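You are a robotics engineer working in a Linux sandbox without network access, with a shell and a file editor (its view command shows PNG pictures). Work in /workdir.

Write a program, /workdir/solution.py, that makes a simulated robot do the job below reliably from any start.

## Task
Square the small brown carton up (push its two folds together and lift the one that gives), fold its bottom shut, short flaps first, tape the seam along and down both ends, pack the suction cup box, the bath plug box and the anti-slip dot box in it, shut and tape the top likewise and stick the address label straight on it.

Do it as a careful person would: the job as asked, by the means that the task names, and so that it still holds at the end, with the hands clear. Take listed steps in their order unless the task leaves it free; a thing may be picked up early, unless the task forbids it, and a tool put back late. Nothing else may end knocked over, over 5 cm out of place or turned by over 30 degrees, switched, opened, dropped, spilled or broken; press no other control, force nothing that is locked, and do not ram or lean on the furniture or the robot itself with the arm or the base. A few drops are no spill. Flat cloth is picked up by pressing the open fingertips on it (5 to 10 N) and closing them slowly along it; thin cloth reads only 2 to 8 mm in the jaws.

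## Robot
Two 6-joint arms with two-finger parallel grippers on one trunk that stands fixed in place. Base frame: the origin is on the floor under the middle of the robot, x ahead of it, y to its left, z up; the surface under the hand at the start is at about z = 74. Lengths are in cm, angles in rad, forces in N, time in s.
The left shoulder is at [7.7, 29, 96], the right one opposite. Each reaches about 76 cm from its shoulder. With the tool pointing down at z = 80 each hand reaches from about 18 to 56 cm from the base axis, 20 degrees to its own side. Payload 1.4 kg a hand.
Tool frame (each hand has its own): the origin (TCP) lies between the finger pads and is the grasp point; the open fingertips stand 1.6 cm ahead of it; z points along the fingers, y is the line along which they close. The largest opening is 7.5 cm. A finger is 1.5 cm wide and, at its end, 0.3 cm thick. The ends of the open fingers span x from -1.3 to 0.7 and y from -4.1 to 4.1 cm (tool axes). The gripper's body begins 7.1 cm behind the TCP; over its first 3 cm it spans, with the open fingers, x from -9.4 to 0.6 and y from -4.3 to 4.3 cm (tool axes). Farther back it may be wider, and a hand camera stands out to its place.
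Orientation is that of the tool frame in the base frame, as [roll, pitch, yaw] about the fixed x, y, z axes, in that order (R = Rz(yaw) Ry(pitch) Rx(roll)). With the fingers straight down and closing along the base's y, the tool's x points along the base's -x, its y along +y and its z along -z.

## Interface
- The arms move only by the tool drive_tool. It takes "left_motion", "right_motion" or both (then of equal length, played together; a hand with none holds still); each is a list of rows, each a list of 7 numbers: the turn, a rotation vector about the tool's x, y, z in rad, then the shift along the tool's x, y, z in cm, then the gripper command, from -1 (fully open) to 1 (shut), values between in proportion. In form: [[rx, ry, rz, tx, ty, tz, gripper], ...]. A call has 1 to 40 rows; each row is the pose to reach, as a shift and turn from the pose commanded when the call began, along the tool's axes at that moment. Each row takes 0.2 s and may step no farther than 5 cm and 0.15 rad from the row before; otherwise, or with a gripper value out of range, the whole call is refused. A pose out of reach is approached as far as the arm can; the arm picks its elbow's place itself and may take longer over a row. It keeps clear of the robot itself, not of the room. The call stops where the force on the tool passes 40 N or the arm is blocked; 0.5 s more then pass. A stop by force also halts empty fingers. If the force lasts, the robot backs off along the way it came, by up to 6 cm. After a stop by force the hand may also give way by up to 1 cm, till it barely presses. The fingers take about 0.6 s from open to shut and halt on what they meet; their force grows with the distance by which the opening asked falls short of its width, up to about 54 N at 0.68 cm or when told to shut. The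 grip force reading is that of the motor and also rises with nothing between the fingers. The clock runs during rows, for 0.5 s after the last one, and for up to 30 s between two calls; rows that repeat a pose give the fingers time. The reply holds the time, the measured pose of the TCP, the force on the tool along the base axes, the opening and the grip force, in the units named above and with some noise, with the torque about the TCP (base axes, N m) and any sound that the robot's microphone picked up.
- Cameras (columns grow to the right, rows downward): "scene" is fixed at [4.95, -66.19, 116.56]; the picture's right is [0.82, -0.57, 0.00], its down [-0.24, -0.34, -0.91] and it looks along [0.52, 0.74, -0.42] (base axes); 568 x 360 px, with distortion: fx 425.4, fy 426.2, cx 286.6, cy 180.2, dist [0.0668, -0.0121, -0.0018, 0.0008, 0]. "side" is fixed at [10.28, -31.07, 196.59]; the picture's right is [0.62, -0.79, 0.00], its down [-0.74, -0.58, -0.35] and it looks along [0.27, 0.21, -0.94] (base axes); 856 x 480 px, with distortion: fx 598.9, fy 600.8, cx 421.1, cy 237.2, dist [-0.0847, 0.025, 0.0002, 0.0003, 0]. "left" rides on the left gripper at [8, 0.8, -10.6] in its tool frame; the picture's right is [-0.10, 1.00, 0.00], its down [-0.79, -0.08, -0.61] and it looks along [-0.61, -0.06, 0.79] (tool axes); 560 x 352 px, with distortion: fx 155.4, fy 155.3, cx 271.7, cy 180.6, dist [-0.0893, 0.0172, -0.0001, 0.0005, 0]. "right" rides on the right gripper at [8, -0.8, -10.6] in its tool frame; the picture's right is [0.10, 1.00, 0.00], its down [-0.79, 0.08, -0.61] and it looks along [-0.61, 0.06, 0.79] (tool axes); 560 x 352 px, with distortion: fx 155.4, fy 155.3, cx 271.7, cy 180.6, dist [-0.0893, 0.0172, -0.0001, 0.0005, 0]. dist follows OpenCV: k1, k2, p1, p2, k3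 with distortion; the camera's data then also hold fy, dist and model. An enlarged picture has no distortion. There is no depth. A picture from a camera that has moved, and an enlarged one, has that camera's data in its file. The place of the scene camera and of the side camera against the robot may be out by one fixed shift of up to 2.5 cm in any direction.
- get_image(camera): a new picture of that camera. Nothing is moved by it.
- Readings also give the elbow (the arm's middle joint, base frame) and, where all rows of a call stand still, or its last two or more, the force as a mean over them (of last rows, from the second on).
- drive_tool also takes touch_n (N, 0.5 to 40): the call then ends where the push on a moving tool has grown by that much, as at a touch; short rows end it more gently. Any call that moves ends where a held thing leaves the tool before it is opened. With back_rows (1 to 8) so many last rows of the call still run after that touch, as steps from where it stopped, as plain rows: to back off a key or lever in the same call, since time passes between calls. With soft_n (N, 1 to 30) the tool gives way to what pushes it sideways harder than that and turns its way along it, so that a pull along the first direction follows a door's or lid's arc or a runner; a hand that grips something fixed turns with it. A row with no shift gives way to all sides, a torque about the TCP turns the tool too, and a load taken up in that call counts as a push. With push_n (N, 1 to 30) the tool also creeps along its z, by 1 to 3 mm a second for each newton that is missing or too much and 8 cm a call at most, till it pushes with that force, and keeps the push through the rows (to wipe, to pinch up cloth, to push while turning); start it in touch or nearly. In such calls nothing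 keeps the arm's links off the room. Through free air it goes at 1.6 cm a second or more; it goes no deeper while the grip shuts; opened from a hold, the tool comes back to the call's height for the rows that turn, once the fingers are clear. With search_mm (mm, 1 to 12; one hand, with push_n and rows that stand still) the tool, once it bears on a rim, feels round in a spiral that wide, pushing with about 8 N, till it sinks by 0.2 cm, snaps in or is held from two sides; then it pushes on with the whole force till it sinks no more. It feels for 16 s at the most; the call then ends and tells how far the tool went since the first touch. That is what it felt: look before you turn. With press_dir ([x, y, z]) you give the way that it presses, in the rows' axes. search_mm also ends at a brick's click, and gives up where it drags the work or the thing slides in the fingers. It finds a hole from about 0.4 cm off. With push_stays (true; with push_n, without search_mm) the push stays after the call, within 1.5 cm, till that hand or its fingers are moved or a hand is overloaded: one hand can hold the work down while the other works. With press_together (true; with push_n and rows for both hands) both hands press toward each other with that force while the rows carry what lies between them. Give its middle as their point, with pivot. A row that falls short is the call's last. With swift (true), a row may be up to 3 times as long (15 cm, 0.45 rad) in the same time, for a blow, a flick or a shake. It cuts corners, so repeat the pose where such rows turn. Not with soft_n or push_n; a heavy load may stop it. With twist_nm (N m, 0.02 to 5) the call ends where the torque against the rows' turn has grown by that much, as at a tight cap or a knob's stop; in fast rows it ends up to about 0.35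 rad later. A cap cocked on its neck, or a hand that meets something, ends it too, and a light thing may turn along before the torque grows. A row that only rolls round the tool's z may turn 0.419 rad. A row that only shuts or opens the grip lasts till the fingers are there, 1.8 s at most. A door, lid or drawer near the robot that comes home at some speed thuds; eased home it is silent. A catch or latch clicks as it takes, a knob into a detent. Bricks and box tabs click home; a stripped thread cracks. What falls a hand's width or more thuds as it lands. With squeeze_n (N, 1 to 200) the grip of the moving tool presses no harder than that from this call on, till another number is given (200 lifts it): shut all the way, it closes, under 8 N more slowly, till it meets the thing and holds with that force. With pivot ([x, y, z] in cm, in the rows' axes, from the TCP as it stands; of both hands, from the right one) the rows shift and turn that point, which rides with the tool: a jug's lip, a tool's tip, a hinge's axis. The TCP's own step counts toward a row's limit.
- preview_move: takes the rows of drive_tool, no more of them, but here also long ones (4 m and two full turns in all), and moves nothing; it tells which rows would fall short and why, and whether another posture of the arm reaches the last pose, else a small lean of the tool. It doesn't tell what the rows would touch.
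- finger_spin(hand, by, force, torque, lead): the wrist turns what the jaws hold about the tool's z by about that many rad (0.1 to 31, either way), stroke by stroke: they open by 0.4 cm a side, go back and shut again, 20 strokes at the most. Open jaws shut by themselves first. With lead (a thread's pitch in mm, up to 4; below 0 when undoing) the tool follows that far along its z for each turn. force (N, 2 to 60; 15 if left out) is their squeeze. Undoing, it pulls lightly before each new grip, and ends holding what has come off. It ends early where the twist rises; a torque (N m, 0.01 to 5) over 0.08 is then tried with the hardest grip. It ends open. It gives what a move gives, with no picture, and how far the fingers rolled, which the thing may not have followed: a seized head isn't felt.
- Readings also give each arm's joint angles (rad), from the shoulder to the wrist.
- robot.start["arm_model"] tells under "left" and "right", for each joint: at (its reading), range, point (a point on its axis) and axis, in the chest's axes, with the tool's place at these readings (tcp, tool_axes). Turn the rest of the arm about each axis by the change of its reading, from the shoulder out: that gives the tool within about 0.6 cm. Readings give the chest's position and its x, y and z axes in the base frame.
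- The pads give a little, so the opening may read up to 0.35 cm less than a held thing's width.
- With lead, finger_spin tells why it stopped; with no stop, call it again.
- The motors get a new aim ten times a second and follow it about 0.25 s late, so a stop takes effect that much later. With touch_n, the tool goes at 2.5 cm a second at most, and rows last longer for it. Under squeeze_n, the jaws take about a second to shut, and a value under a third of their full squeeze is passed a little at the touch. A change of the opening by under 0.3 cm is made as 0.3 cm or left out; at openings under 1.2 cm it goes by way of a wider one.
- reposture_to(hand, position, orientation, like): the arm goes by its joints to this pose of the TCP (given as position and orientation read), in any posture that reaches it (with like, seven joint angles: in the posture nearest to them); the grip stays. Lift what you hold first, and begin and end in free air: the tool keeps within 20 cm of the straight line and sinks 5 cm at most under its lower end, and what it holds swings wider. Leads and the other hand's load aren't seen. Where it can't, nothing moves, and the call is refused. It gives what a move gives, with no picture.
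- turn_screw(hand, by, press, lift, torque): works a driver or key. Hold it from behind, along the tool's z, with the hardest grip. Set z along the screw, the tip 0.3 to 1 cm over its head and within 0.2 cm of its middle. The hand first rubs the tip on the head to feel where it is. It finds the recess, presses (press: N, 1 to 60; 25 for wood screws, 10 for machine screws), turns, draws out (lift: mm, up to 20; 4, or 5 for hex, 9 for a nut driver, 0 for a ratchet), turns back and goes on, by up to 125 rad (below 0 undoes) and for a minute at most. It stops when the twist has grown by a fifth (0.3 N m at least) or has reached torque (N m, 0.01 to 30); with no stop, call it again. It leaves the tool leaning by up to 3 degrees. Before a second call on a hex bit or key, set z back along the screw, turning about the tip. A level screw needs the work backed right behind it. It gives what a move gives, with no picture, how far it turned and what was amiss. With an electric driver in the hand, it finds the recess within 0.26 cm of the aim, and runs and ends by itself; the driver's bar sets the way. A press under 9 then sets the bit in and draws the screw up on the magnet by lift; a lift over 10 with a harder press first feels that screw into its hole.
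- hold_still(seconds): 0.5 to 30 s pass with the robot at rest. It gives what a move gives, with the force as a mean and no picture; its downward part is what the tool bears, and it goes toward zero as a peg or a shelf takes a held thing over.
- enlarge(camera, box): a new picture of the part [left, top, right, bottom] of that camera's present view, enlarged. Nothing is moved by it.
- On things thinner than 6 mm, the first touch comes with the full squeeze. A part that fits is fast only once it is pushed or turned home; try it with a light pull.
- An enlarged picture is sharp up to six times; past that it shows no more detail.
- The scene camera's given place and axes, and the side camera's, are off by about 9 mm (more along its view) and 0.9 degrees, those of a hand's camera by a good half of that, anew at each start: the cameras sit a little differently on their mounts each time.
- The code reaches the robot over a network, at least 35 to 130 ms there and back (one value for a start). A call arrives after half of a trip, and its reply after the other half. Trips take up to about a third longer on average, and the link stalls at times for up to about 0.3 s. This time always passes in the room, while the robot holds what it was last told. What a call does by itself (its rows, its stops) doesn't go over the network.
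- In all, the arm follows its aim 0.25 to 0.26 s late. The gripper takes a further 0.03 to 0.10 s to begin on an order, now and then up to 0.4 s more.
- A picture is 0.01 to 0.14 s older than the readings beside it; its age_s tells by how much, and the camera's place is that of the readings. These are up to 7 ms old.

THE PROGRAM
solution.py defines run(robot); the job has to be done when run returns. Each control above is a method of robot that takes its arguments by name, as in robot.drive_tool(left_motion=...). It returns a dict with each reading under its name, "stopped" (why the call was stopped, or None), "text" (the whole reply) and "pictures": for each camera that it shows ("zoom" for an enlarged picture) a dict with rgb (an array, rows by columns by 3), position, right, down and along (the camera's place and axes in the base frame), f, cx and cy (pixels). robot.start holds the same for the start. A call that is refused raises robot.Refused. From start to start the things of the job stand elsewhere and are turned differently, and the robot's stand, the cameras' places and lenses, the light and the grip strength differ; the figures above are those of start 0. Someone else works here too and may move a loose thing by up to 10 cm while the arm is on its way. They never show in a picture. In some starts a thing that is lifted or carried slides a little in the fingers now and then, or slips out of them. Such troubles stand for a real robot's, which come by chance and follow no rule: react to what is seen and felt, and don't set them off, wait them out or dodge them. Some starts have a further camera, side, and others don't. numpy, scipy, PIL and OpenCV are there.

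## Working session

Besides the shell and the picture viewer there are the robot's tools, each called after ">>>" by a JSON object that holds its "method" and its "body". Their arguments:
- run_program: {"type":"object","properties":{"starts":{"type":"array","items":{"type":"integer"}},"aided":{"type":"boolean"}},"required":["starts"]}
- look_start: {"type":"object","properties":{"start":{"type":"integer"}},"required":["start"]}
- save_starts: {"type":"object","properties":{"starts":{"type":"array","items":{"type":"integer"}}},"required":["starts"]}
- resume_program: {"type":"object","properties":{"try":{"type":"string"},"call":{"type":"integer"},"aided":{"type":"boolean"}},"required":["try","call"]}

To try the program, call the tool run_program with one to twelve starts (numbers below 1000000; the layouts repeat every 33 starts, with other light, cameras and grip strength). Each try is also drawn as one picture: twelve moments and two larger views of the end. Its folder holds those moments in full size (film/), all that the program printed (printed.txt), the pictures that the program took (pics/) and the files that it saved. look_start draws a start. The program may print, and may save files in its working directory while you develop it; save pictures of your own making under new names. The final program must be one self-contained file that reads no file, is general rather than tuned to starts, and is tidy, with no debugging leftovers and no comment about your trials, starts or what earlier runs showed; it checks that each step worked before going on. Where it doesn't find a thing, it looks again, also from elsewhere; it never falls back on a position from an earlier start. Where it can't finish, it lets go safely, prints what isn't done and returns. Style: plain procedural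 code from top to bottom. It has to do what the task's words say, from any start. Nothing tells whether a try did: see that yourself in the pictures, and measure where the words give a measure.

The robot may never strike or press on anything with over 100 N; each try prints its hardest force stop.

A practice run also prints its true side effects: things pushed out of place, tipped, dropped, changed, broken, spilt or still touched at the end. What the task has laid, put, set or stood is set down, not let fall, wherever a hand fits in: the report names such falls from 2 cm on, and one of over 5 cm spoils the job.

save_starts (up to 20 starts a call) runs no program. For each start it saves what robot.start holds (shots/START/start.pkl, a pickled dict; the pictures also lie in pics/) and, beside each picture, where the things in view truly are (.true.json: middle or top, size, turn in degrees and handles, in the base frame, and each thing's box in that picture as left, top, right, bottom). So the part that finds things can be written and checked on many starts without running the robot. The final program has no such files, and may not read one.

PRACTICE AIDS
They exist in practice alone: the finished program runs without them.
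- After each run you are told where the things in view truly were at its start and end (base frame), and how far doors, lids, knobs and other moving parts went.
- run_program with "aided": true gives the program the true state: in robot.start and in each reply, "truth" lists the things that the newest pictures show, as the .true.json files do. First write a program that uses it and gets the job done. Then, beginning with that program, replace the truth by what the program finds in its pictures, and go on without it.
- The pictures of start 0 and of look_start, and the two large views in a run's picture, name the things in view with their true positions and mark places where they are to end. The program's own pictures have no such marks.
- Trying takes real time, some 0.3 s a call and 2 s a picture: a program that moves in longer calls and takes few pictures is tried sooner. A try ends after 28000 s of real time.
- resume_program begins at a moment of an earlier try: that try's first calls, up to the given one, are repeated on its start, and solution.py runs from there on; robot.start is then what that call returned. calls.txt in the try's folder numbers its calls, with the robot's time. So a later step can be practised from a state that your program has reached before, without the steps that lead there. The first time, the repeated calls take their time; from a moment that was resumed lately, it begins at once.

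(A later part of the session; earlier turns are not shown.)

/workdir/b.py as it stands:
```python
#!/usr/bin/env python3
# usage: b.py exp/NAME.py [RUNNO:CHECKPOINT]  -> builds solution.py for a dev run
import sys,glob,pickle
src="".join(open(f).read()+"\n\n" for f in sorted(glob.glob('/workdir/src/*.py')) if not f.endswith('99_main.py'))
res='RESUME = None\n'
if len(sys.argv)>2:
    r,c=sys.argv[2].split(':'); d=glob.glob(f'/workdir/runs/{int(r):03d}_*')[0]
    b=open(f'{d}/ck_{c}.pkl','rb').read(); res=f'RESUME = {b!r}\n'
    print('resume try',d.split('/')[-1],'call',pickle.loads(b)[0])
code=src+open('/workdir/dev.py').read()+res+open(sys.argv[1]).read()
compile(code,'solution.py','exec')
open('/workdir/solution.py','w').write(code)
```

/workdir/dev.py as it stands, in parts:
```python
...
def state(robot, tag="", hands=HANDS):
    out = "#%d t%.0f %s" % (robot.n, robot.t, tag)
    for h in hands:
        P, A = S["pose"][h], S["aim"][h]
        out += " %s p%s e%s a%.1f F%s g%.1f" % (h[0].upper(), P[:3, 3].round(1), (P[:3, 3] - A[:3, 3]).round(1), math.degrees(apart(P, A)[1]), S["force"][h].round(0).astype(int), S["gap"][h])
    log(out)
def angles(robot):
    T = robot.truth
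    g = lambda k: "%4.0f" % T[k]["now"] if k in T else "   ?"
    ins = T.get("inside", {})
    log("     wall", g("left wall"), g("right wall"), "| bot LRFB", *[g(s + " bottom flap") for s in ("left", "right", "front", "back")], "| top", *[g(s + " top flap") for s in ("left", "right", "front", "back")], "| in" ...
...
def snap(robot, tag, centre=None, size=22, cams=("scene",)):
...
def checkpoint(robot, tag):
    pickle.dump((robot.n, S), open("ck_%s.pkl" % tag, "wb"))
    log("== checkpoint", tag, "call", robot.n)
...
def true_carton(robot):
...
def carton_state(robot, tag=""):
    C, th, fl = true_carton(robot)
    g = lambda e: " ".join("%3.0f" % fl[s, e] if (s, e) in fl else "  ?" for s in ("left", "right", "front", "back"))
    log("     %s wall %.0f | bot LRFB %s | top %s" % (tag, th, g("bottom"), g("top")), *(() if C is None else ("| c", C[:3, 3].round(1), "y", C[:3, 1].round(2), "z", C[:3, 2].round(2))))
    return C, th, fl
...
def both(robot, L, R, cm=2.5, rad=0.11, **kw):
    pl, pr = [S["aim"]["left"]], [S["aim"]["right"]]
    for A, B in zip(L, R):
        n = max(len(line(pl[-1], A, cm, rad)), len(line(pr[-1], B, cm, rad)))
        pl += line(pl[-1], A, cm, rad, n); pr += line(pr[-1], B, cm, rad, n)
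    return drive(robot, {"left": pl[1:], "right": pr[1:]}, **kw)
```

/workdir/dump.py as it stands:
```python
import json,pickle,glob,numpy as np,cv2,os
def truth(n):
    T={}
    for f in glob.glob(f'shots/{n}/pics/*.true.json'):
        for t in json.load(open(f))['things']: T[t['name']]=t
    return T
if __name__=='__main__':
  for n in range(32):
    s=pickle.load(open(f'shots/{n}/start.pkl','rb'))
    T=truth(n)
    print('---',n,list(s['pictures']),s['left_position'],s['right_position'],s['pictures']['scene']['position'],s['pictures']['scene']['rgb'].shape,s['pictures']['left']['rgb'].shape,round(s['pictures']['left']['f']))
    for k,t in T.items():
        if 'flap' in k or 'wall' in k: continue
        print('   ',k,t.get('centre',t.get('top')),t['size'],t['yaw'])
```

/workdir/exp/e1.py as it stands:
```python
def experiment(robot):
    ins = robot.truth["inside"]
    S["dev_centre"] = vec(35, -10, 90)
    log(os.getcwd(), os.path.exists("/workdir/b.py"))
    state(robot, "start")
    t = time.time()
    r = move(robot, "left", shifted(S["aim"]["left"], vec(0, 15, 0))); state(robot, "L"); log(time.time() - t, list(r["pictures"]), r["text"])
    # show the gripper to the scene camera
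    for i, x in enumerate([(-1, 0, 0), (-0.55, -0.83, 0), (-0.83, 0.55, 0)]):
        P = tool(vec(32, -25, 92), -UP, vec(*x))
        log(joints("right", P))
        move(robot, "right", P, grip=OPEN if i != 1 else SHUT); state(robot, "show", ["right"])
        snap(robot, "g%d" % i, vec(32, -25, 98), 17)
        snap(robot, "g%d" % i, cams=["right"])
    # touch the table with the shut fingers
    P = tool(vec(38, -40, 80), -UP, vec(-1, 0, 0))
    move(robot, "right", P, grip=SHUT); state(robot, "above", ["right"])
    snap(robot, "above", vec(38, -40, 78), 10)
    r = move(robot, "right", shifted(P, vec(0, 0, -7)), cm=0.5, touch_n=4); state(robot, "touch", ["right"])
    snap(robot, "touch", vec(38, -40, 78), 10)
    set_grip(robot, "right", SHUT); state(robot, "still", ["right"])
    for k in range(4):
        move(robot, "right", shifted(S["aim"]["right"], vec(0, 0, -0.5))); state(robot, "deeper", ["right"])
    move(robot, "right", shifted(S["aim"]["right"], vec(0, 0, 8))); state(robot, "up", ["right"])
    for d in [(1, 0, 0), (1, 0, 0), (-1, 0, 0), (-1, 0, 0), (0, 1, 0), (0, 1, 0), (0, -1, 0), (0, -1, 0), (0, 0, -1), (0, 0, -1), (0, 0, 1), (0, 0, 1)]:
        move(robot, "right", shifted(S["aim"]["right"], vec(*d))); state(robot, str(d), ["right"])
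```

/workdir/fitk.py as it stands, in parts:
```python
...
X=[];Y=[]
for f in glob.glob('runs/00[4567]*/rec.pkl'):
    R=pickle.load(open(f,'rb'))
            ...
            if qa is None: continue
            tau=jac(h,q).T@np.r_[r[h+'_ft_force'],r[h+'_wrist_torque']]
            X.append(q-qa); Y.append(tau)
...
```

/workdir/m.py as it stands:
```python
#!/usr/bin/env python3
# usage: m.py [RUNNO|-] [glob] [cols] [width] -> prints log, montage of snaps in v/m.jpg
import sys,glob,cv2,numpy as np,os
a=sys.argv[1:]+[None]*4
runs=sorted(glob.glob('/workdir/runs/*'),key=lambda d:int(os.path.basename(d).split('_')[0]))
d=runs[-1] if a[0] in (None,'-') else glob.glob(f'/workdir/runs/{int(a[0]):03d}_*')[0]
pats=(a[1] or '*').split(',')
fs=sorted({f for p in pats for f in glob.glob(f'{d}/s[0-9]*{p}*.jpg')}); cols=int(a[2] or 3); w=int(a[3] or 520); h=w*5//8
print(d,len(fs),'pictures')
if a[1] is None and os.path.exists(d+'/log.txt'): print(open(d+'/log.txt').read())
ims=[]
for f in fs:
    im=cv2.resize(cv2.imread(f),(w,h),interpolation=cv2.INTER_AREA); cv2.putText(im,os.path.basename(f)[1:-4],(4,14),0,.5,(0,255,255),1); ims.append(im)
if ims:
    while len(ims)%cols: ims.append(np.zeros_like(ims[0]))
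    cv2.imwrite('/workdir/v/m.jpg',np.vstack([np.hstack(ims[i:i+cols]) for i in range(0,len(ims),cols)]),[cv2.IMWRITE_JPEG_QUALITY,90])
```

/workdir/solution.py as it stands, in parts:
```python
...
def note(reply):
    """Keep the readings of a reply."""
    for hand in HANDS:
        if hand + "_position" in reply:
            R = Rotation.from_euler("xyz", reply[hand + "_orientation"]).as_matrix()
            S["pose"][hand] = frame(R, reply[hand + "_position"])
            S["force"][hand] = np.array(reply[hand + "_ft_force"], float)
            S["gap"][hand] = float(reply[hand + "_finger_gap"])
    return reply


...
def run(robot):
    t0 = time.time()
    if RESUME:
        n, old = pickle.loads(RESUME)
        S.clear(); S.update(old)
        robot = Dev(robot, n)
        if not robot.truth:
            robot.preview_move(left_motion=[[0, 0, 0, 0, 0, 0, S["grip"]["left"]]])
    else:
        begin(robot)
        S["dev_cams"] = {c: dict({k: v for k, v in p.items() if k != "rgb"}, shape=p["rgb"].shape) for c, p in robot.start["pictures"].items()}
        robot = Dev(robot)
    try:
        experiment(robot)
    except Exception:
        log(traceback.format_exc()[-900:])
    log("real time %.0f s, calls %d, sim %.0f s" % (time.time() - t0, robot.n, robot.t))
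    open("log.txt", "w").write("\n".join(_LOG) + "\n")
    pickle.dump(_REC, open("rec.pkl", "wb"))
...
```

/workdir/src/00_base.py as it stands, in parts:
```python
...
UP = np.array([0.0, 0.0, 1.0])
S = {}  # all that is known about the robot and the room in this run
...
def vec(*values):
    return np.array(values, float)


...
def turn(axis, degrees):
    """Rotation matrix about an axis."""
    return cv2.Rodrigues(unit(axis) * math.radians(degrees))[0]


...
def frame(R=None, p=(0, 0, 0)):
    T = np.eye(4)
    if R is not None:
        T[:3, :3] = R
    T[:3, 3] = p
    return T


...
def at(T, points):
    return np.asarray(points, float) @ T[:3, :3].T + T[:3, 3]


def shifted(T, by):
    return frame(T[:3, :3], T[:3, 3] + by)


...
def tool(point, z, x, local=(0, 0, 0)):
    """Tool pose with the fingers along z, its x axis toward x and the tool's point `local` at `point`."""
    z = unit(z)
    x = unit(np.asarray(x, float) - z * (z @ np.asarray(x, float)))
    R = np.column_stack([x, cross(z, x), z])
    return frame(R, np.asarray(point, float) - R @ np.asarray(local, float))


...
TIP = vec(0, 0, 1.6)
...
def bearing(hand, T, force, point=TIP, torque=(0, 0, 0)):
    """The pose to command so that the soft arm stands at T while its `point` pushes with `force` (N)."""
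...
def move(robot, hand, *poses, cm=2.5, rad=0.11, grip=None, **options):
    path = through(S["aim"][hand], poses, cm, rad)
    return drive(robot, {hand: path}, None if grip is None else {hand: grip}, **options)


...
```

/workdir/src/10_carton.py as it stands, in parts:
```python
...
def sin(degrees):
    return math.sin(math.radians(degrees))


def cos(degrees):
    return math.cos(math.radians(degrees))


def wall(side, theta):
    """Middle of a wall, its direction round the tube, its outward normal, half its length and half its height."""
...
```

```bash
cd /workdir && ./m.py | cut -c1-170
```

```text
/workdir/runs/020_start0 2 pictures
#2 t6 push3 L p[42.4  5.5 75.1] e[0.1 0.7 0.3] a0.5 F[-1  2  0] g0.0 R p[ 44.9 -32.8  75.5] e[ 0.6 -1.3  0.4] a2.3 F[ 0 -3  4] g0.0
      wall 2 | bot LRFB   0  -0   0   0 | top   0  -0   0   0 | c [ 44.6 -14.1  74.6] y [-0.04  1.    0.  ] z [ 1.    0.04 -0.  ]
#3 t7 push10 L p[42.2  5.4 75.2] e[-0.   3.2 -1.2] a6.4 F[-4  9  2] g0.0 R p[ 44.7 -32.5  76.2] e[ 0.5 -4.5 -1. ] a8.6 F[ 0 -9  0] g0.0
      wall 2 | bot LRFB   0  -0   0   0 | top   0  -0   0   0 | c [ 44.5 -14.1  74.9] y [-0.04  1.   -0.02] z [1.   0.04 0.  ]
#4 t9 push16 L p[42.2  5.3 75.2] e[ 0.2  5.3 -2.4] a11.2 F[-2 15  2] g0.0 R p[ 44.9 -32.2  77.6] e[ 1.3 -7.1 -1.1] a14.4 F[  0 -14   0] g0.0
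      wall 2 | bot LRFB   0  -0   0   0 | top   0  -0   0   0 | c [ 44.6 -14.   75.6] y [-0.05  1.   -0.05] z [ 1.    0.05 -0.  ]
#5 t10 push21 L p[42.1  5.2 75.3] e[ 0.4  6.9 -3.6] a15.4 F[-3 19  1] g0.0 R p[ 45.  -32.   77.8] e[ 1.9 -9.4 -1.4] a19.2 F[  2 -18   0] g0.0
      wall 2 | bot LRFB   0  -0   0   0 | top   0  -0   0   0 | c [ 44.6 -14.   75.8] y [-0.05  1.   -0.06] z [1.   0.05 0.  ]
#6 t12 push25 L p[42.   5.1 75.3] e[ 0.7  8.1 -4.6] a18.8 F[-2 23  1] g0.0 R p[ 45.  -31.7  78.2] e[  2.5 -10.9  -1.5] a22.7 F[  0 -22   2] g0.0
      wall 12 | bot LRFB  -0  -0   0  -0 | top  -0  -0   0  -0 | c [ 44.6 -13.9  75.9] y [-0.06  1.   -0.  ] z [1.   0.06 0.  ]
== checkpoint popped call 6
#7 t14 a30 L p[42.   4.2 75.2] e[-0.3  5.1 -2. ] a10.9 F[-3 13  2] g0.0 R p[ 44.6 -32.4  80.8] e[ 1.  -5.4 -0.7] a11.3 F[  2 -11   0] g0.0
      wall 22 | bot LRFB  -0  -0   0  -0 | top  -0  -0   0  -0 | c [ 44.3 -14.6  77.2] y [-0.05  1.    0.  ] z [ 1.    0.05 -0.  ]
#8 t17 a60 L p[42.9  0.6 75. ] e[ 0.3  4.3 -0.6] a7.8 F[-2 12  7] g0.0 R p[ 44.4 -32.9  86.2] e[ 0.2 -2.7 -0.5] a5.4 F[ 0 -6  2] g0.0
      wall 48 | bot LRFB  -0  -0   0  -0 | top  -0  -0   0  -0 | c [ 44.2 -16.6  79.9] y [-0.05  1.    0.  ] z [1.   0.05 0.  ]
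#9 t20 a100 L p[43.6 -7.4 74.6] e[0.9 1.1 0.4] a2.7 F[0 3 1] g0.0 R p[ 44.4 -29.3  88.7] e[ 0.  -1.1  0.1] a2.1 F[-1 -2  0] g0.0
      wall 100 | bot LRFB  -0  -0   0  -0 | top  -0  -0   0  -0 | c [ 44.  -18.8  81.9] y [-0.09  1.    0.01] z [1.   0.09 0.  ]
== checkpoint a100 call 10
#11 t26 a45 L p[43.8 -7.3 74.5] e[ 1.1 -0.9  1.9] a3.4 F[0 0 4] g0.0 R p[ 45.4 -44.3  85.9] e[0.1 0.3 0.5] a0.6 F[1 0 1] g0.0
      wall 41 | bot LRFB  -0  -0   0   0 | top  -0  -0   0   ? | c [ 44.4 -25.7  79.2] y [-0.08  1.    0.  ] z [1.   0.08 0.  ]
      wall 41 | bot LRFB  -0  -0   0   0 | top  -0  -0   0   ? | c [ 44.4 -25.7  79.2] y [-0.08  1.    0.  ] z [1.   0.08 0.  ]
== checkpoint rest call 13
real time 33 s, calls 13, sim 27 s
```

View /workdir/v/m.jpg

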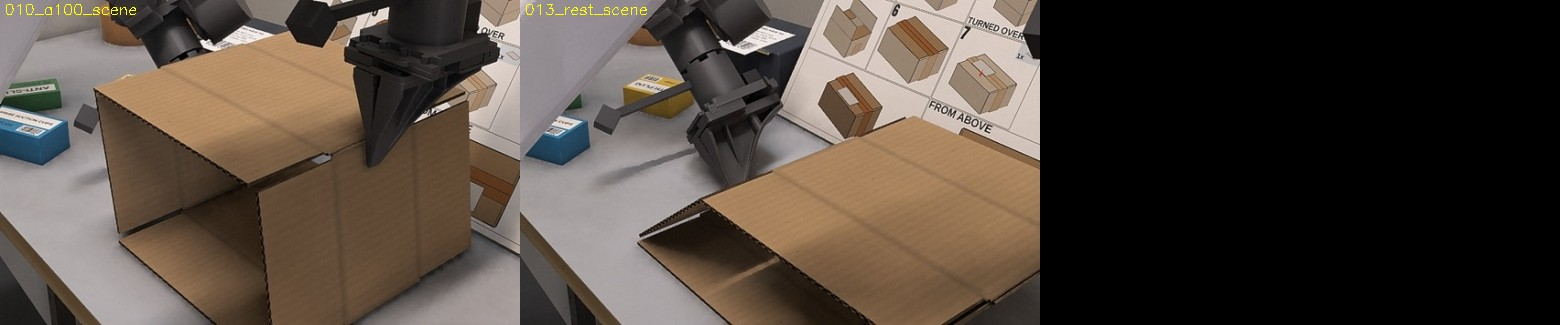

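```bash
cd /workdir && cat > exp/s2.py <<'E'
def experiment(robot):
    C, th, _ = true_carton(robot)
    F = frame(turn(UP, math.degrees(math.atan2(C[1, 2], C[0, 2]))), at(C, wall("front", th)[0]) * vec(1, 1, 0) + UP * 74)
    S["dev_centre"] = at(F, (0, 0, 6))
    u = F[:3, 1]
    def tp(p, lean, local=TIP):
        return F @ tool(p, (0, sin(lean), -cos(lean)), (-1, 0, 0), local)
    g = 4.0
    def cage(a, push, down, back=0):
        lean = np.interp(a, (40, 90, 120, 150), (52, 42, 30, 15))
        corner = vec(0, -11 - 15 * cos(a) - 0.35 * math.tan(math.radians(90 - a / 2)), 0.7 + 15 * sin(a))
        top = corner + vec(0, g * sin(a + lean) / sin(a), np.interp(a, (80, 100), (0.8, 0)))
        T = tp(top - vec(0, sin(lean), -cos(lean)) * back, lean, TIP + vec(0, g / 2, 0))
        return bearing("right", T, u * push - UP * down)
    def stop(f, lean):
        return bearing("left", tp((-1, 11.4, 0), lean), -u * f - UP * 3)
    both(robot, [stop(0, -48)] * 2, [cage(th, 0, 0, 6), cage(th, 0, 0)]); state(robot, "cage"); carton_state(robot)
    snap(robot, "cage", size=25)
    def go(angles, left=True):
        R = [cage(a, np.interp(a, (40, 70, 100, 120), (1, 3, 3, 1)), np.interp(a, (40, 90, 105, 120, 150), (-1, 0, 3, 6, 4))) for a in angles]
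        if left: both(robot, [stop(2, -50)] * len(R), R, cm=0.9)
        else: move(robot, "right", *R, cm=0.9)
        state(robot, "a%d" % angles[-1]); carton_state(robot)
    go(np.arange(45, 91, 5)); go(np.arange(95, 121, 5))
    snap(robot, "a120", size=25)
    move(robot, "left", tp((-1, 20, 5), -50), tp((-6, 34, 16), -40)); carton_state(robot)
    checkpoint(robot, "a120")
    go(np.arange(125, 146, 5), False)
    snap(robot, "a145", size=25)
    robot.hold_still(seconds=1); carton_state(robot)
    move(robot, "right", *[cage(a, 0, 0, np.interp(a, (90, 110, 140), (3, 0.5, 0))) for a in np.arange(140, 89, -5)], cage(85, 0, 0, 8), cm=0.9); carton_state(robot)
    robot.hold_still(seconds=4); carton_state(robot)
    snap(robot, "rest", size=25)
    checkpoint(robot, "square")
E
./b.py exp/s2.py 20:rest
```

```text
resume try 020_start0 call 13
```

>>> {"method": "resume_program", "body": {"try": "020_start0", "call": 13, "aided": true}}

```text
start 0: the program ran to its end; ended at 27 s after 0 calls; force stops 0; side effects: none; picture: runs/021_start0/film.png
truly, at the start (base frame, cm): suction cup box middle [30.2, 14.2, 75.8], turned -61.0 degrees; small brown carton inside top [39.8, -7.0, 81.8], turned -87.0 degrees; bath plug box middle [47.3, 17.1, 75.5], turned 116.0 degrees; anti-slip dot box middle [32.8, 26.1, 75.3], turned 164.0 degrees; address label middle [60.8, 14.3, 81.5], turned -78.0 degrees; small brown carton left bottom flap middle [35.6, -3.7, 74.8], turned to 0.0 degrees (shut 90.0, open 0.0); small brown carton front bottom flap middle [35.4, -7.3, 74.2], turned to 0.0 degrees (shut 90.0, open 0.0); small brown carton back bottom flap middle [36.1, -22.2, 75.1], turned to 0.0 degrees (shut 90.0, open 0.0); small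 brown carton left wall middle [44.1, -3.3, 74.8], turned to 2.0 degrees (shut 90.0, open 0.0); small brown carton right bottom flap middle [36.6, -25.7, 74.4], turned to -0.0 degrees (shut 90.0, open 0.0); small brown carton back wall middle [44.9, -21.8, 75.1], turned to 178.0 degrees (shut 90.0, open 0.0); small brown carton right wall middle [45.1, -25.3, 74.4], turned to 2.0 degrees (shut 90.0, open 0.0); small brown carton left top flap middle [52.6, -2.9, 74.8], turned to 0.0 degrees (shut 90.0, open 0.0); small brown carton front top flap middle [53.1, -6.4, 74.2], turned to 0.0 degrees (shut 90.0, open 0.0); small brown carton back top flap middle [53.8, -21.4, 75.1], turned to 0.0 degrees (shut 90.0, open 0.0); label feeder middle [64.1, 15.0, 77.7], turned -78.0 degrees
truly, at the end (base frame, cm): small brown carton middle [43.9, -20.0, 74.2], turned -86.0 degrees; suction cup box middle [30.2, 14.2, 75.8], turned -61.0 degrees; small brown carton inside top [39.5, -20.4, 81.8], turned -86.0 degrees; bath plug box middle [47.3, 17.1, 75.5], turned 116.0 degrees; anti-slip dot box middle [32.8, 26.1, 75.3], turned 164.0 degrees; address label middle [60.8, 14.3, 81.5], turned -78.0 degrees; small brown carton left wall middle [43.5, -14.6, 79.4], turned to 40.6 degrees (shut 90.0, open 0.0); small brown carton left top flap middle [52.0, -14.0, 79.4], turned to -0.0 degrees (shut 90.0, open 0.0); small brown carton left bottom flap middle [35.0, -15.3, 79.4], turned to -0.0 degrees (shut 90.0, open 0.0); small brown carton front top flap middle [52.8, -19.4, 74.2], turned to 0.1 degrees (shut 90.0, open 0.0); small brown carton front bottom flap middle [35.1, -20.7, 74.2], turned to 0.1 degrees (shut 90.0, open 0.0); small brown carton right wall middle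 [45.2, -36.8, 79.1], turned to 40.6 degrees (shut 90.0, open 0.0); small brown carton back wall middle [44.8, -31.4, 84.3], turned to 139.4 degrees (shut 90.0, open 0.0); small brown carton right bottom flap middle [36.7, -37.4, 79.1], turned to -0.0 degrees (shut 90.0, open 0.0); small brown carton right top flap middle [53.7, -36.1, 79.1], turned to -0.0 degrees (shut 90.0, open 0.0); small brown carton back bottom flap middle [35.9, -32.0, 84.3], turned to 0.0 degrees (shut 90.0, open 0.0)
truly, parts that move: small brown carton left bottom flap turns from 90 (shut) to 0 (open) degrees: 0 at the start, 0 to 0 on the way, -0 at the end; small brown carton front bottom flap turns from 90 (shut) to 0 (open) degrees: 0 at the start, 0 to 0.1 on the way, 0.1 at the end; small brown carton back bottom flap turns from 90 (shut) to 0 (open) degrees: 0 at the start, 0 to 0 on the way, 0 at the end; small brown carton left wall turns from 90 (shut) to 0 (open) degrees: 2 at the start, 2 to 99.9 on the way, 40.6 at the end; small brown carton right bottom flap turns from 90 (shut) to 0 (open) degrees: -0 at the start, -0 to -0 on the way, -0 at the end; small brown carton back wall turns from 90 (shut) to 0 (open) degrees: 178 at the start, 80.1 to 178 on the way, 139.4 at the end; small brown carton right wall turns from 90 (shut) to 0 (open) degrees: 2 at the start, 2 to 99.9 on the way, 40.6 at the end; small brown carton left top flap turns from 90 (shut) to 0 (open) degrees: 0 at the start, 0 to 0 on the way, -0 at the end
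```

```bash
cd /workdir && ./m.py | cut -c1-170; ./m.py - "*" 4 420 >/dev/null
```

```text
/workdir/runs/021_start0 0 pictures
Traceback (most recent call last):
  File "solution.py", line 353, in run
    experiment(robot)
    ~~~~~~~~~~^^^^^^^
  File "solution.py", line 426, in experiment
    both(robot, [stop(0, -48)] * 2, [cage(th, 0, 0, 6), cage(th, 0, 0)]); state(robot, "cage"); carton_state(robot)
                                     ~~~~^^^^^^^^^^^^^
  File "solution.py", line 423, in cage
    return bearing("right", T, u * push - UP * down)
  File "solution.py", line 153, in bearing
    raise Failed("a pose is out of the %s arm's reach" % hand)
<run_path>.Failed: a pose is out of the right arm's reach

real time 0 s, calls 13, sim 27 s
```

View /workdir/v/m.jpg

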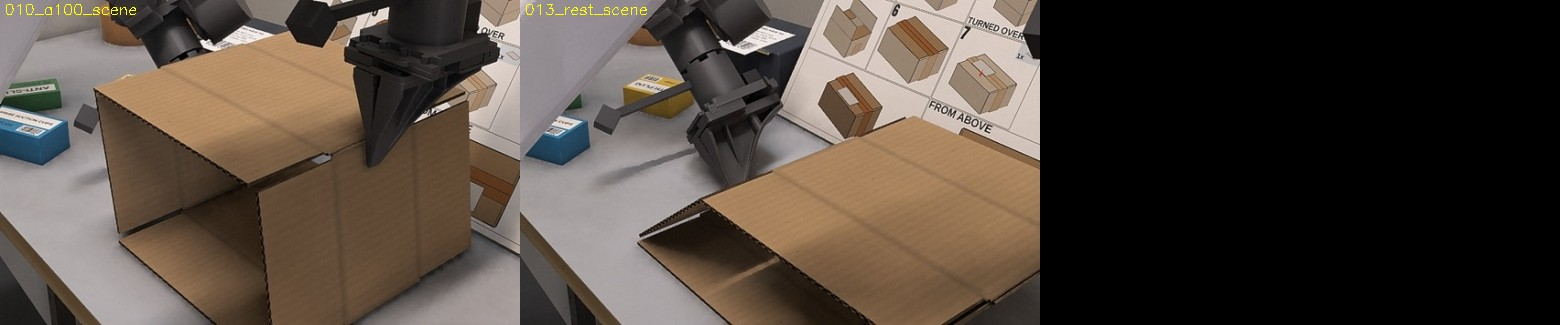

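```bash
cd /workdir && cat > dry.py <<'E'
#!/usr/bin/env python3
# kinematic dry run of the built solution.py: reports reach problems and crashes
import sys,os,pickle,glob,numpy as np
from scipy.spatial.transform import Rotation as Ro
ns={}; exec(compile(open('/workdir/solution.py').read(),'solution.py','exec'),ns)
info=pickle.load(open('/workdir/v/last_build.pkl','rb'))
start=pickle.load(open('/workdir/shots/%d/start.pkl'%info['start'],'rb'))
from dump import truth
T=list(truth(info['start']).values())
if info['dir']:
    for r in pickle.load(open(info['dir']+'/rec.pkl','rb')):
        if r[0]<=info['call'] and 'truth' in r[3]: T=r[3]['truth']
start['truth']=T
class R:
    class Refused(Exception): pass
    start=start; n=0; t=0
    def rep(s,P=None):
        S=ns['S']; o=dict(text='',stopped=None,pictures={},time=s.t,truth=T)
        for h in ('left','right'):
            A=(P or {}).get(h,S['aim'][h]); o[h+'_position']=A[:3,3]; o[h+'_orientation']=Ro.from_matrix(A[:3,:3]).as_euler('xyz'); o[h+'_ft_force']=[0,0,0]; o[h+'_finger_gap']=max(2.2,(1-S['grip'][h])*3.75); o[h+'_wrist_torque']=[0,0,0]
        return o
    def drive_tool(s,**k):
        s.n+=1; S=ns['S']; P={}
        for h in ('left','right'):
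            rows=k.get(h+'_motion')
            if rows is None: continue
            last=np.eye(4); worst=(9,)
            for i,r in enumerate(rows):
                D=ns['frame'](Ro.from_rotvec(r[:3]).as_matrix(),r[3:6]); d,a=ns['apart'](last,D); last=D
                if d>5 or a>.15: print('drive',s.n,h,'STEP',i,d,a)
                P[h]=S['aim'][h]@D; sl=ns['slack'](h,P[h])
                if sl<worst[0]: worst=(sl,i,ns['joints'](h,P[h]),P[h][:3,3])
            if worst[0]<0.05: print('drive',s.n,h,'slack %.2f row %d'%worst[:2],worst[2],worst[3])
        s.t+=len(rows or k.get('left_motion'))*.2+.5
        return s.rep(P)
    def hold_still(s,**k): return s.rep()
    def preview_move(s,**k): return s.rep()
    def get_image(s,camera): return dict(text='',pictures={camera:start['pictures'][camera]})
    def enlarge(s,camera,box): return dict(text='',pictures={'zoom':start['pictures'][camera]})
os.makedirs('/tmp/dry',exist_ok=True); os.chdir('/tmp/dry'); ns['run'](R())
L=open('log.txt').read()
print(L[L.index('Traceback'):] if 'Traceback' in L else L[L.index('  File'):] if '  File' in L else "\n".join(l for l in L.split('\n') if l.startswith(('SLACK','real','!'))))
E
chmod +x dry.py && python3 - <<'E'
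s=open('/workdir/b.py').read()
s=s.replace("res='RESUME = None\\n'","res='RESUME = None\\n'; info=dict(start=0,dir=None)")
s=s.replace("    print('resume try'","    info=dict(start=int(d.split('start')[-1]),dir=d,call=pickle.loads(b)[0])\n    print('resume try'")
s+="pickle.dump(info,open('/workdir/v/last_build.pkl','wb'))\n"
open('/workdir/b.py','w').write(s)
s=open('/workdir/exp/s2.py').read()
s=s.replace("""    def tp(p, lean, local=TIP):
        return F @ tool(p, (0, sin(lean), -cos(lean)), (-1, 0, 0), local)""","""    def tp(p, lean, local=TIP, pitch=0):
        return F @ tool(p, (math.tan(math.radians(pitch)), sin(lean), -cos(lean)), (-1, 0, 0), local)""")
s=s.replace("TIP + vec(0, g / 2, 0))","TIP + vec(0, g / 2, 0), 25)")
open('/workdir/exp/s2.py','w').write(s)
E
./b.py exp/s2.py 20:rest && ./dry.py
```

```text
resume try 020_start0 call 13
real time 0 s, calls 25, sim 23 s
```

>>> {"method": "resume_program", "body": {"try": "020_start0", "call": 13, "aided": true}}

```text
start 0: the program ran to its end; ended at 59 s after 12 calls; force stops 0; side effects: none; picture: runs/022_start0/film.png
truly, at the start (base frame, cm): suction cup box middle [30.2, 14.2, 75.8], turned -61.0 degrees; small brown carton inside top [39.8, -7.0, 81.8], turned -87.0 degrees; bath plug box middle [47.3, 17.1, 75.5], turned 116.0 degrees; anti-slip dot box middle [32.8, 26.1, 75.3], turned 164.0 degrees; address label middle [60.8, 14.3, 81.5], turned -78.0 degrees; small brown carton left bottom flap middle [35.6, -3.7, 74.8], turned to 0.0 degrees (shut 90.0, open 0.0); small brown carton front bottom flap middle [35.4, -7.3, 74.2], turned to 0.0 degrees (shut 90.0, open 0.0); small brown carton back bottom flap middle [36.1, -22.2, 75.1], turned to 0.0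 degrees (shut 90.0, open 0.0); small brown carton left wall middle [44.1, -3.3, 74.8], turned to 2.0 degrees (shut 90.0, open 0.0); small brown carton right bottom flap middle [36.6, -25.7, 74.4], turned to -0.0 degrees (shut 90.0, open 0.0); small brown carton back wall middle [44.9, -21.8, 75.1], turned to 178.0 degrees (shut 90.0, open 0.0); small brown carton right wall middle [45.1, -25.3, 74.4], turned to 2.0 degrees (shut 90.0, open 0.0); small brown carton left top flap middle [52.6, -2.9, 74.8], turned to 0.0 degrees (shut 90.0, open 0.0); small brown carton front top flap middle [53.1, -6.4, 74.2], turned to 0.0 degrees (shut 90.0, open 0.0); small brown carton back top flap middle [53.8, -21.4, 75.1], turned to 0.0 degrees (shut 90.0, open 0.0); label feeder middle [64.1, 15.0, 77.7], turned -78.0 degrees
truly, at the end (base frame, cm): small brown carton middle [36.0, -1.3, 74.2], turned -66.0 degrees; suction cup box middle [30.1, 14.3, 75.8], turned -62.0 degrees; small brown carton inside top [31.9, -3.2, 81.8], turned -66.0 degrees; bath plug box middle [47.3, 17.1, 75.5], turned 116.0 degrees; anti-slip dot box middle [32.8, 26.1, 75.3], turned 164.0 degrees; address label middle [60.8, 14.3, 81.5], turned -78.0 degrees; small brown carton left top flap middle [42.1, 5.8, 77.0], turned to -0.7 degrees (shut 90.0, open 0.0); small brown carton left wall middle [34.3, 2.3, 76.9], turned to 18.6 degrees (shut 90.0, open 0.0); small brown carton front top flap middle [44.1, 2.4, 74.2], turned to 1.1 degrees (shut 90.0, open 0.0); small brown carton left bottom flap middle [26.6, -1.3, 76.9], turned to 0.3 degrees (shut 90.0, open 0.0); small brown carton front bottom flap middle [27.9, -5.0, 74.2], turned to 0.5 degrees (shut 90.0, open 0.0); blue tape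 gun middle [56.2, -48.0, 76.9], turned 12.0 degrees; small brown carton right bottom flap middle [35.8, -21.4, 76.6], turned to -0.1 degrees (shut 90.0, open 0.0); small brown carton right wall middle [43.5, -17.9, 76.6], turned to 18.6 degrees (shut 90.0, open 0.0); small brown carton back bottom flap middle [33.8, -17.9, 79.3], turned to 0.1 degrees (shut 90.0, open 0.0); small brown carton back wall middle [41.9, -14.3, 79.3], turned to 161.4 degrees (shut 90.0, open 0.0)
truly, parts that move: small brown carton left bottom flap turns from 90 (shut) to 0 (open) degrees: 0 at the start, 0 to 0.3 on the way, 0.3 at the end; small brown carton front bottom flap turns from 90 (shut) to 0 (open) degrees: 0 at the start, 0 to 0.5 on the way, 0.5 at the end; small brown carton back bottom flap turns from 90 (shut) to 0 (open) degrees: 0 at the start, 0 to 0.1 on the way, 0.1 at the end; small brown carton left wall turns from 90 (shut) to 0 (open) degrees: 2 at the start, 2 to 57.2 on the way, 18.6 at the end; small brown carton right bottom flap turns from 90 (shut) to 0 (open) degrees: -0 at the start, -0.1 to -0 on the way, -0.1 at the end; small brown carton back wall turns from 90 (shut) to 0 (open) degrees: 178 at the start, 122.8 to 178 on the way, 161.4 at the end; small brown carton right wall turns from 90 (shut) to 0 (open) degrees: 2 at the start, 2 to 57.2 on the way, 18.6 at the end; small brown carton left top flap turns from 90 (shut) to 0 (open) degrees: 0 at the start, -0.7 to 0 on the way, -0.7 at the end
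```

```bash
cd /workdir && ./m.py | cut -c1-170; ./m.py - "*" 4 420 >/dev/null
```

```text
/workdir/runs/022_start0 4 pictures
#14 t30 cage L p[43.2 -7.1 74.4] e[ 1.8 -0.4  1. ] a3.9 F[ 4 -1  1] g0.0 R p[ 44.6 -39.8  84.1] e[-0.1 -0.2 -0.5] a0.5 F[ 1 -3  0] g4.0
      wall 40 | bot LRFB  -0  -0   0   0 | top  -0  -0   ?  -0 | c [ 44.4 -25.5  79.2] y [-0.08  1.    0.  ] z [ 1.    0.08 -0.  ]
#16 t36 a90 L p[43.  -7.2 74.4] e[1.6 0.2 0.5] a2.8 F[2 2 2] g0.0 R p[ 47.2 -33.8  92.7] e[ 3.6 -4.2  2.6] a12.9 F[  2 -12   8] g4.3
      wall 49 | bot LRFB  -0  -0   0   0 | top  -0  -0   ?  -0 | c [ 46.1 -22.3  84.1] y [-0.2   0.94 -0.26] z [ 0.98  0.2  -0.02]
#17 t39 a120 L p[43.  -6.8 74.4] e[1.6 0.5 0.5] a2.3 F[2 5 3] g0.0 R p[ 51.2 -28.1  95.6] e[ 9.2 -3.9  9.6] a27.2 F[  0 -16  18] g4.6
      wall 57 | bot LRFB  -0  -0   0   0 | top  -1  -0   ?  -0 | c [ 48.6 -19.   85.9] y [-0.38  0.86 -0.34] z [ 0.92  0.37 -0.1 ]
   #19 drive_tool heard: thud | stopped in row 13 (right hand): the held thing left the tool; the commanded pose is now the measured one
      wall 19 | bot LRFB   0  -0   ?   0 | top  -1   0   1   0 | c [38.9 -7.8 76.7] y [-0.41  0.91 -0.  ] z [0.91 0.41 0.  ]
== checkpoint a120 call 19
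#20 t45 a145 L p[35.9 12.8 89. ] e[-0. -0. -0.] a0.1 F[0 0 0] g0.0 R p[ 42.9 -19.2  84.3] e[1.1 0.1 1.6] a3.1 F[1 0 0] g4.0
      wall 19 | bot LRFB   0  -0   ?   0 | top  -1   0   1   0 | c [38.9 -7.8 76.7] y [-0.41  0.91 -0.  ] z [0.91 0.41 0.  ]
      wall 19 | bot LRFB   0  -0   ?   0 | top  -1   0   1   0 | c [38.9 -7.8 76.7] y [-0.41  0.91 -0.  ] z [0.91 0.41 0.  ]
      wall 19 | bot LRFB   0  -0   0   0 | top  -1   ?   1   ? | c [38.9 -7.8 76.7] y [-0.41  0.91 -0.  ] z [0.91 0.41 0.  ]
      wall 19 | bot LRFB   0  -0   0   0 | top  -1   ?   1   ? | c [38.9 -7.8 76.7] y [-0.41  0.91 -0.  ] z [0.91 0.41 0.  ]
== checkpoint square call 25
real time 25 s, calls 25, sim 58 s
```

View /workdir/v/m.jpg

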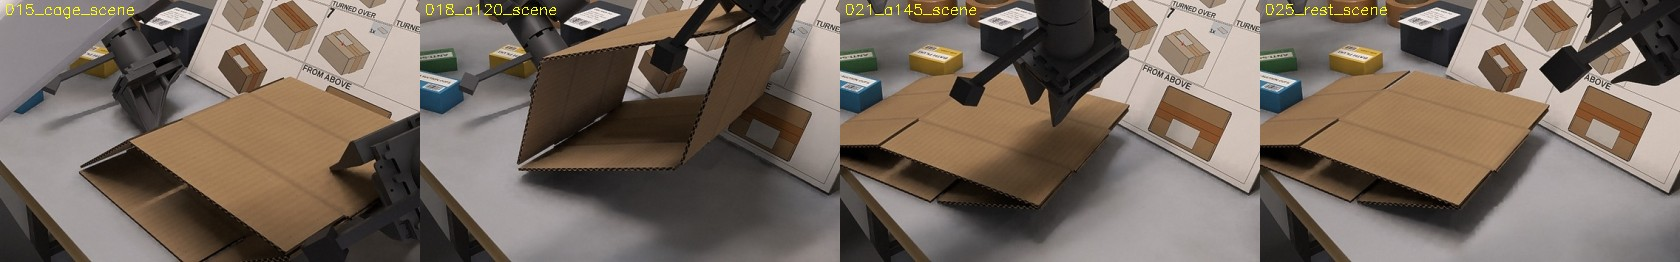

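```bash
cd /workdir && cat >> dev.py <<'E'
def lying(robot):
    C, th, _ = true_carton(robot)
    return frame(turn(UP, math.degrees(math.atan2(C[1, 2], C[0, 2]))), at(C, wall("front", th)[0]) * vec(1, 1, 0) + UP * 74), th
E
cat > exp/s3.py <<'E'
def experiment(robot):
    F, th = lying(robot)
    S["dev_centre"] = at(F, (0, 0, 6))
    u = F[:3, 1]
    def tp(p, lean, local=TIP, pitch=0):
        return F @ tool(p, (math.tan(math.radians(pitch)), sin(lean), -cos(lean)), (-1, 0, 0), local)
    def stop(f, lean=-52):
        return bearing("left", tp((-1, 11.4, 0), lean), -u * f - UP * 3)
    def side(a, f):
        return bearing("right", tp((-1, -11.7 - 13.8 * cos(a), 13.8 * sin(a)), 0), u * f)
    both(robot, [stop(3)] * 2, [side(107, 3), side(114, 3)], cm=0.8); state(robot, "far"); carton_state(robot)
    snap(robot, "far", size=25)
    move(robot, "right", *[side(a, f) for a, f in ((100, 1), (85, 0), (70, -1), (55, -3))], cm=1.3)
    move(robot, "right", shifted(S["aim"]["right"], UP * 6)); C, th, _ = carton_state(robot)
    checkpoint(robot, "rest")
    F, th = lying(robot)
    def top(a, n, h=0, lift=0):
        return bearing("right", tp((0, -8 - 15 * cos(a), 0.7 + 15 * sin(a) + lift), 0, pitch=15), u * (n * cos(a) / sin(a) + h) - UP * n)
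    move(robot, "right", top(th, 0, 0, 3), top(th, 0, 0, -0.3)); state(robot, "on"); carton_state(robot)
    def go(angles, left=True):
        R = [top(a, np.interp(a, (50, 70, 90, 110, 125, 150), (2, 4, 6, 8, 7, 5)), np.interp(a, (50, 110, 125, 150), (1, 3.2, 4.9, 8.6))) for a in angles]
        move(robot, "right", *R, cm=0.9)
        state(robot, "a%d" % angles[-1]); carton_state(robot)
    go(np.arange(th + 3, 76, 5)); go(np.arange(80, 96, 5)); go(np.arange(100, 113, 4))
    snap(robot, "a112", size=25)
    move(robot, "left", tp((-1, 20, 5), -50), tp((-6, 34, 16), -40)); carton_state(robot)
    checkpoint(robot, "a112")
    go(np.arange(116, 131, 4)); go(np.arange(133, 146, 4))
    snap(robot, "a145", size=25)
    move(robot, "right", *[top(a, 0, 0, np.interp(a, (90, 110, 140), (2, 0.5, 0))) for a in np.arange(140, 89, -5)], top(90, 0, 0, 5), cm=0.9); carton_state(robot)
    robot.hold_still(seconds=4); carton_state(robot)
    snap(robot, "rest", size=25)
    checkpoint(robot, "square")
E
./b.py exp/s3.py 20:a100 && ./dry.py
```

```text
resume try 020_start0 call 10
Traceback (most recent call last):
  File "solution.py", line 353, in run
    experiment(robot)
    ~~~~~~~~~~^^^^^^^
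  File "solution.py", line 436, in experiment
    go(np.arange(th + 3, 76, 5)); go(np.arange(80, 96, 5)); go(np.arange(100, 113, 4))
    ~~^^^^^^^^^^^^^^^^^^^^^^^^^^
  File "solution.py", line 434, in go
    move(robot, "right", *R, cm=0.9)
    ~~~~^^^^^^^^^^^^^^^^^^^^^^^^^^^^
  File "solution.py", line 215, in move
    return drive(robot, {hand: path}, None if grip is None else {hand: grip}, **options)
  File "solution.py", line 210, in drive
    return reply
           ^^^^^
UnboundLocalError: cannot access local variable 'reply' where it is not associated with a value

real time 0 s, calls 15, sim 9 s
```

>>> {"method": "resume_program", "body": {"try": "020_start0", "call": 10, "aided": true}}

```text
start 0: the program ran to its end; ended at 55 s after 16 calls; force stops 0; side effects: none; picture: runs/023_start0/film.png
truly, at the start (base frame, cm): suction cup box middle [30.2, 14.2, 75.8], turned -61.0 degrees; small brown carton inside top [39.8, -7.0, 81.8], turned -87.0 degrees; bath plug box middle [47.3, 17.1, 75.5], turned 116.0 degrees; anti-slip dot box middle [32.8, 26.1, 75.3], turned 164.0 degrees; address label middle [60.8, 14.3, 81.5], turned -78.0 degrees; small brown carton left bottom flap middle [35.6, -3.7, 74.8], turned to 0.0 degrees (shut 90.0, open 0.0); small brown carton front bottom flap middle [35.4, -7.3, 74.2], turned to 0.0 degrees (shut 90.0, open 0.0); small brown carton back bottom flap middle [36.1, -22.2, 75.1], turned to 0.0 degrees (shut 90.0, open 0.0); small brown carton left wall middle [44.1, -3.3, 74.8], turned to 2.0 degrees (shut 90.0, open 0.0); small brown carton right bottom flap middle [36.6, -25.7, 74.4], turned to -0.0 degrees (shut 90.0, open 0.0); small brown carton back wall middle [44.9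, -21.8, 75.1], turned to 178.0 degrees (shut 90.0, open 0.0); small brown carton right wall middle [45.1, -25.3, 74.4], turned to 2.0 degrees (shut 90.0, open 0.0); small brown carton left top flap middle [52.6, -2.9, 74.8], turned to 0.0 degrees (shut 90.0, open 0.0); small brown carton front top flap middle [53.1, -6.4, 74.2], turned to 0.0 degrees (shut 90.0, open 0.0); small brown carton back top flap middle [53.8, -21.4, 75.1], turned to 0.0 degrees (shut 90.0, open 0.0); label feeder middle [64.1, 15.0, 77.7], turned -78.0 degrees
truly, at the end (base frame, cm): suction cup box middle [30.2, 14.2, 75.8], turned -61.0 degrees; small brown carton inside top [39.2, -15.1, 81.8], turned -87.0 degrees; bath plug box middle [47.3, 17.1, 75.5], turned 116.0 degrees; anti-slip dot box middle [32.8, 26.1, 75.3], turned 164.0 degrees; address label middle [60.8, 14.3, 81.5], turned -78.0 degrees; small brown carton back wall middle [44.4, -27.5, 82.5], turned to 147.9 degrees (shut 90.0, open 0.0); small brown carton back bottom flap middle [35.5, -28.0, 82.5], turned to 0.0 degrees (shut 90.0, open 0.0); small brown carton back top flap middle [53.3, -27.0, 82.5], turned to -0.0 degrees (shut 90.0, open 0.0); small brown carton right wall middle [44.6, -32.3, 78.2], turned to 32.1 degrees (shut 90.0, open 0.0); small brown carton right bottom flap middle [36.2, -32.7, 78.2], turned to -0.0 degrees (shut 90.0, open 0.0); small brown carton right top flap middle [53.1, -31.8, 78.2], turned to -0.0 degrees (shut 90.0, open 0.0); small brown carton left wall middle [43.4, -10.1, 78.5], turned to 32.1 degrees (shut 90.0, open 0.0); small brown carton left bottom flap middle [34.9, -10.5, 78.5], turned to -0.0 degrees (shut 90.0, open 0.0); small brown carton left top flap middle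 [51.9, -9.6, 78.5], turned to -0.0 degrees (shut 90.0, open 0.0); small brown carton front bottom flap middle [34.8, -15.3, 74.2], turned to 0.2 degrees (shut 90.0, open 0.0); small brown carton front top flap middle [52.6, -14.3, 74.2], turned to 0.1 degrees (shut 90.0, open 0.0)
truly, parts that move: small brown carton left bottom flap turns from 90 (shut) to 0 (open) degrees: 0 at the start, 0 to 0 on the way, -0 at the end; small brown carton front bottom flap turns from 90 (shut) to 0 (open) degrees: 0 at the start, 0 to 0.2 on the way, 0.2 at the end; small brown carton back bottom flap turns from 90 (shut) to 0 (open) degrees: 0 at the start, 0 to 0 on the way, 0 at the end; small brown carton left wall turns from 90 (shut) to 0 (open) degrees: 2 at the start, 2 to 115.8 on the way, 32.1 at the end; small brown carton right bottom flap turns from 90 (shut) to 0 (open) degrees: -0 at the start, -0 to -0 on the way, -0 at the end; small brown carton back wall turns from 90 (shut) to 0 (open) degrees: 178 at the start, 64.2 to 178 on the way, 147.9 at the end; small brown carton right wall turns from 90 (shut) to 0 (open) degrees: 2 at the start, 2 to 115.8 on the way, 32.1 at the end; small brown carton left top flap turns from 90 (shut) to 0 (open) degrees: 0 at the start, 0 to 0 on the way, -0 at the end
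```

```bash
cd /workdir && ./m.py | cut -c1-170; ./m.py - "*" 4 420 >/dev/null
```

```text
/workdir/runs/023_start0 4 pictures
#11 t22 far L p[43.3 -7.3 74.3] e[1.9 0.4 0.2] a3.5 F[ 4  0 -1] g0.0 R p[ 43.4 -25.7  87.9] e[-0.1 -1.  -0.3] a2.0 F[ 2 -2  1] g0.0
      wall 116 | bot LRFB  -0  -0   0  -0 | top  -0  -0   0   ? | c [ 43.3 -16.7  81.5] y [-0.09  1.    0.  ] z [1.   0.09 0.03]
      wall 54 | bot LRFB  -0  -0   0   0 | top  -0  -0   0   ? | c [ 44.3 -24.3  80.4] y [-0.1   0.99  0.  ] z [0.99 0.1  0.  ]
== checkpoint rest call 14
#15 t29 on L p[43.2 -7.4 74.3] e[1.7 0.3 0.2] a3.2 F[3 0 1] g0.0 R p[ 45.3 -37.1  88.6] e[ 0.1 -0.3  0.5] a0.7 F[-1  0  0] g0.0
      wall 54 | bot LRFB  -0  -0   ?   0 | top  -0  -0   0  -0 | c [ 44.3 -24.4  80.4] y [-0.1   0.99  0.  ] z [0.99 0.1  0.  ]
#16 t32 a71 L p[43.2 -7.4 74.3] e[1.7 0.3 0.2] a3.1 F[3 0 1] g0.0 R p[ 44.  -31.   88.9] e[ 0.2 -0.1 -0.4] a0.4 F[-2 -1  0] g0.0
      wall 52 | bot LRFB  -0  -0   ?   0 | top  -0  -0   0  -0 | c [ 44.3 -24.5  80.3] y [-0.1   0.99 -0.  ] z [0.99 0.1  0.  ]
#17 t34 a95 L p[43.1 -7.4 74.3] e[1.7 0.3 0.2] a3.1 F[ 3 -1  0] g0.0 R p[ 43.  -25.6  89.2] e[ 0.1  0.  -0.3] a0.7 F[ 0  0 -1] g0.0
      wall 52 | bot LRFB  -0  -0   0   0 | top  -0   ?   0  -0 | c [ 44.3 -24.5  80.3] y [-0.11  0.99 -0.  ] z [0.99 0.11 0.  ]
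#18 t36 a112 L p[43.1 -7.4 74.3] e[1.7 0.3 0.2] a3.1 F[2 1 0] g0.0 R p[ 42.3 -22.5  88.7] e[ 0.1 -0.   0.6] a0.8 F[2 0 0] g0.0
      wall 52 | bot LRFB  -0  -0   0   0 | top  -0   ?   0  -0 | c [ 44.3 -24.5  80.3] y [-0.11  0.99  0.  ] z [0.99 0.11 0.  ]
      wall 52 | bot LRFB  -0  -0   0   0 | top  -0   ?   0  -0 | c [ 44.3 -24.5  80.3] y [-0.11  0.99 -0.  ] z [ 0.99  0.11 -0.  ]
== checkpoint a112 call 20
#21 t41 a128 L p[34.1 14.  90.8] e[-0.2 -0.3 -0.4] a1.0 F[ 1 -1 -1] g0.0 R p[ 42.2 -19.2  87.1] e[ 0.1 -0.2  0.8] a0.5 F[0 0 1] g0.0
      wall 45 | bot LRFB  -0  -0   0   0 | top  -0   ?   0  -0 | c [ 44.2 -23.3  79.7] y [-0.09  1.   -0.  ] z [1.   0.09 0.  ]
#22 t44 a145 L p[34.1 14.  90.8] e[-0.2 -0.3 -0.4] a1.0 F[ 0  0 -1] g0.0 R p[ 42.2 -16.2  84.1] e[ 0.2 -0.2  0.7] a0.9 F[3 0 2] g0.0
      wall 31 | bot LRFB  -0  -0   0   0 | top  -0   ?   0  -0 | c [ 44.1 -21.2  78.3] y [-0.06  1.   -0.  ] z [1.   0.06 0.  ]
      wall 32 | bot LRFB  -0  -0   0   0 | top  -0  -0   0  -0 | c [ 44.  -21.2  78.3] y [-0.06  1.    0.  ] z [ 1.    0.06 -0.  ]
      wall 32 | bot LRFB  -0  -0   0   0 | top  -0  -0   0  -0 | c [ 44.  -21.2  78.3] y [-0.06  1.    0.  ] z [ 1.    0.06 -0.  ]
== checkpoint square call 26
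real time 32 s, calls 26, sim 55 s
```

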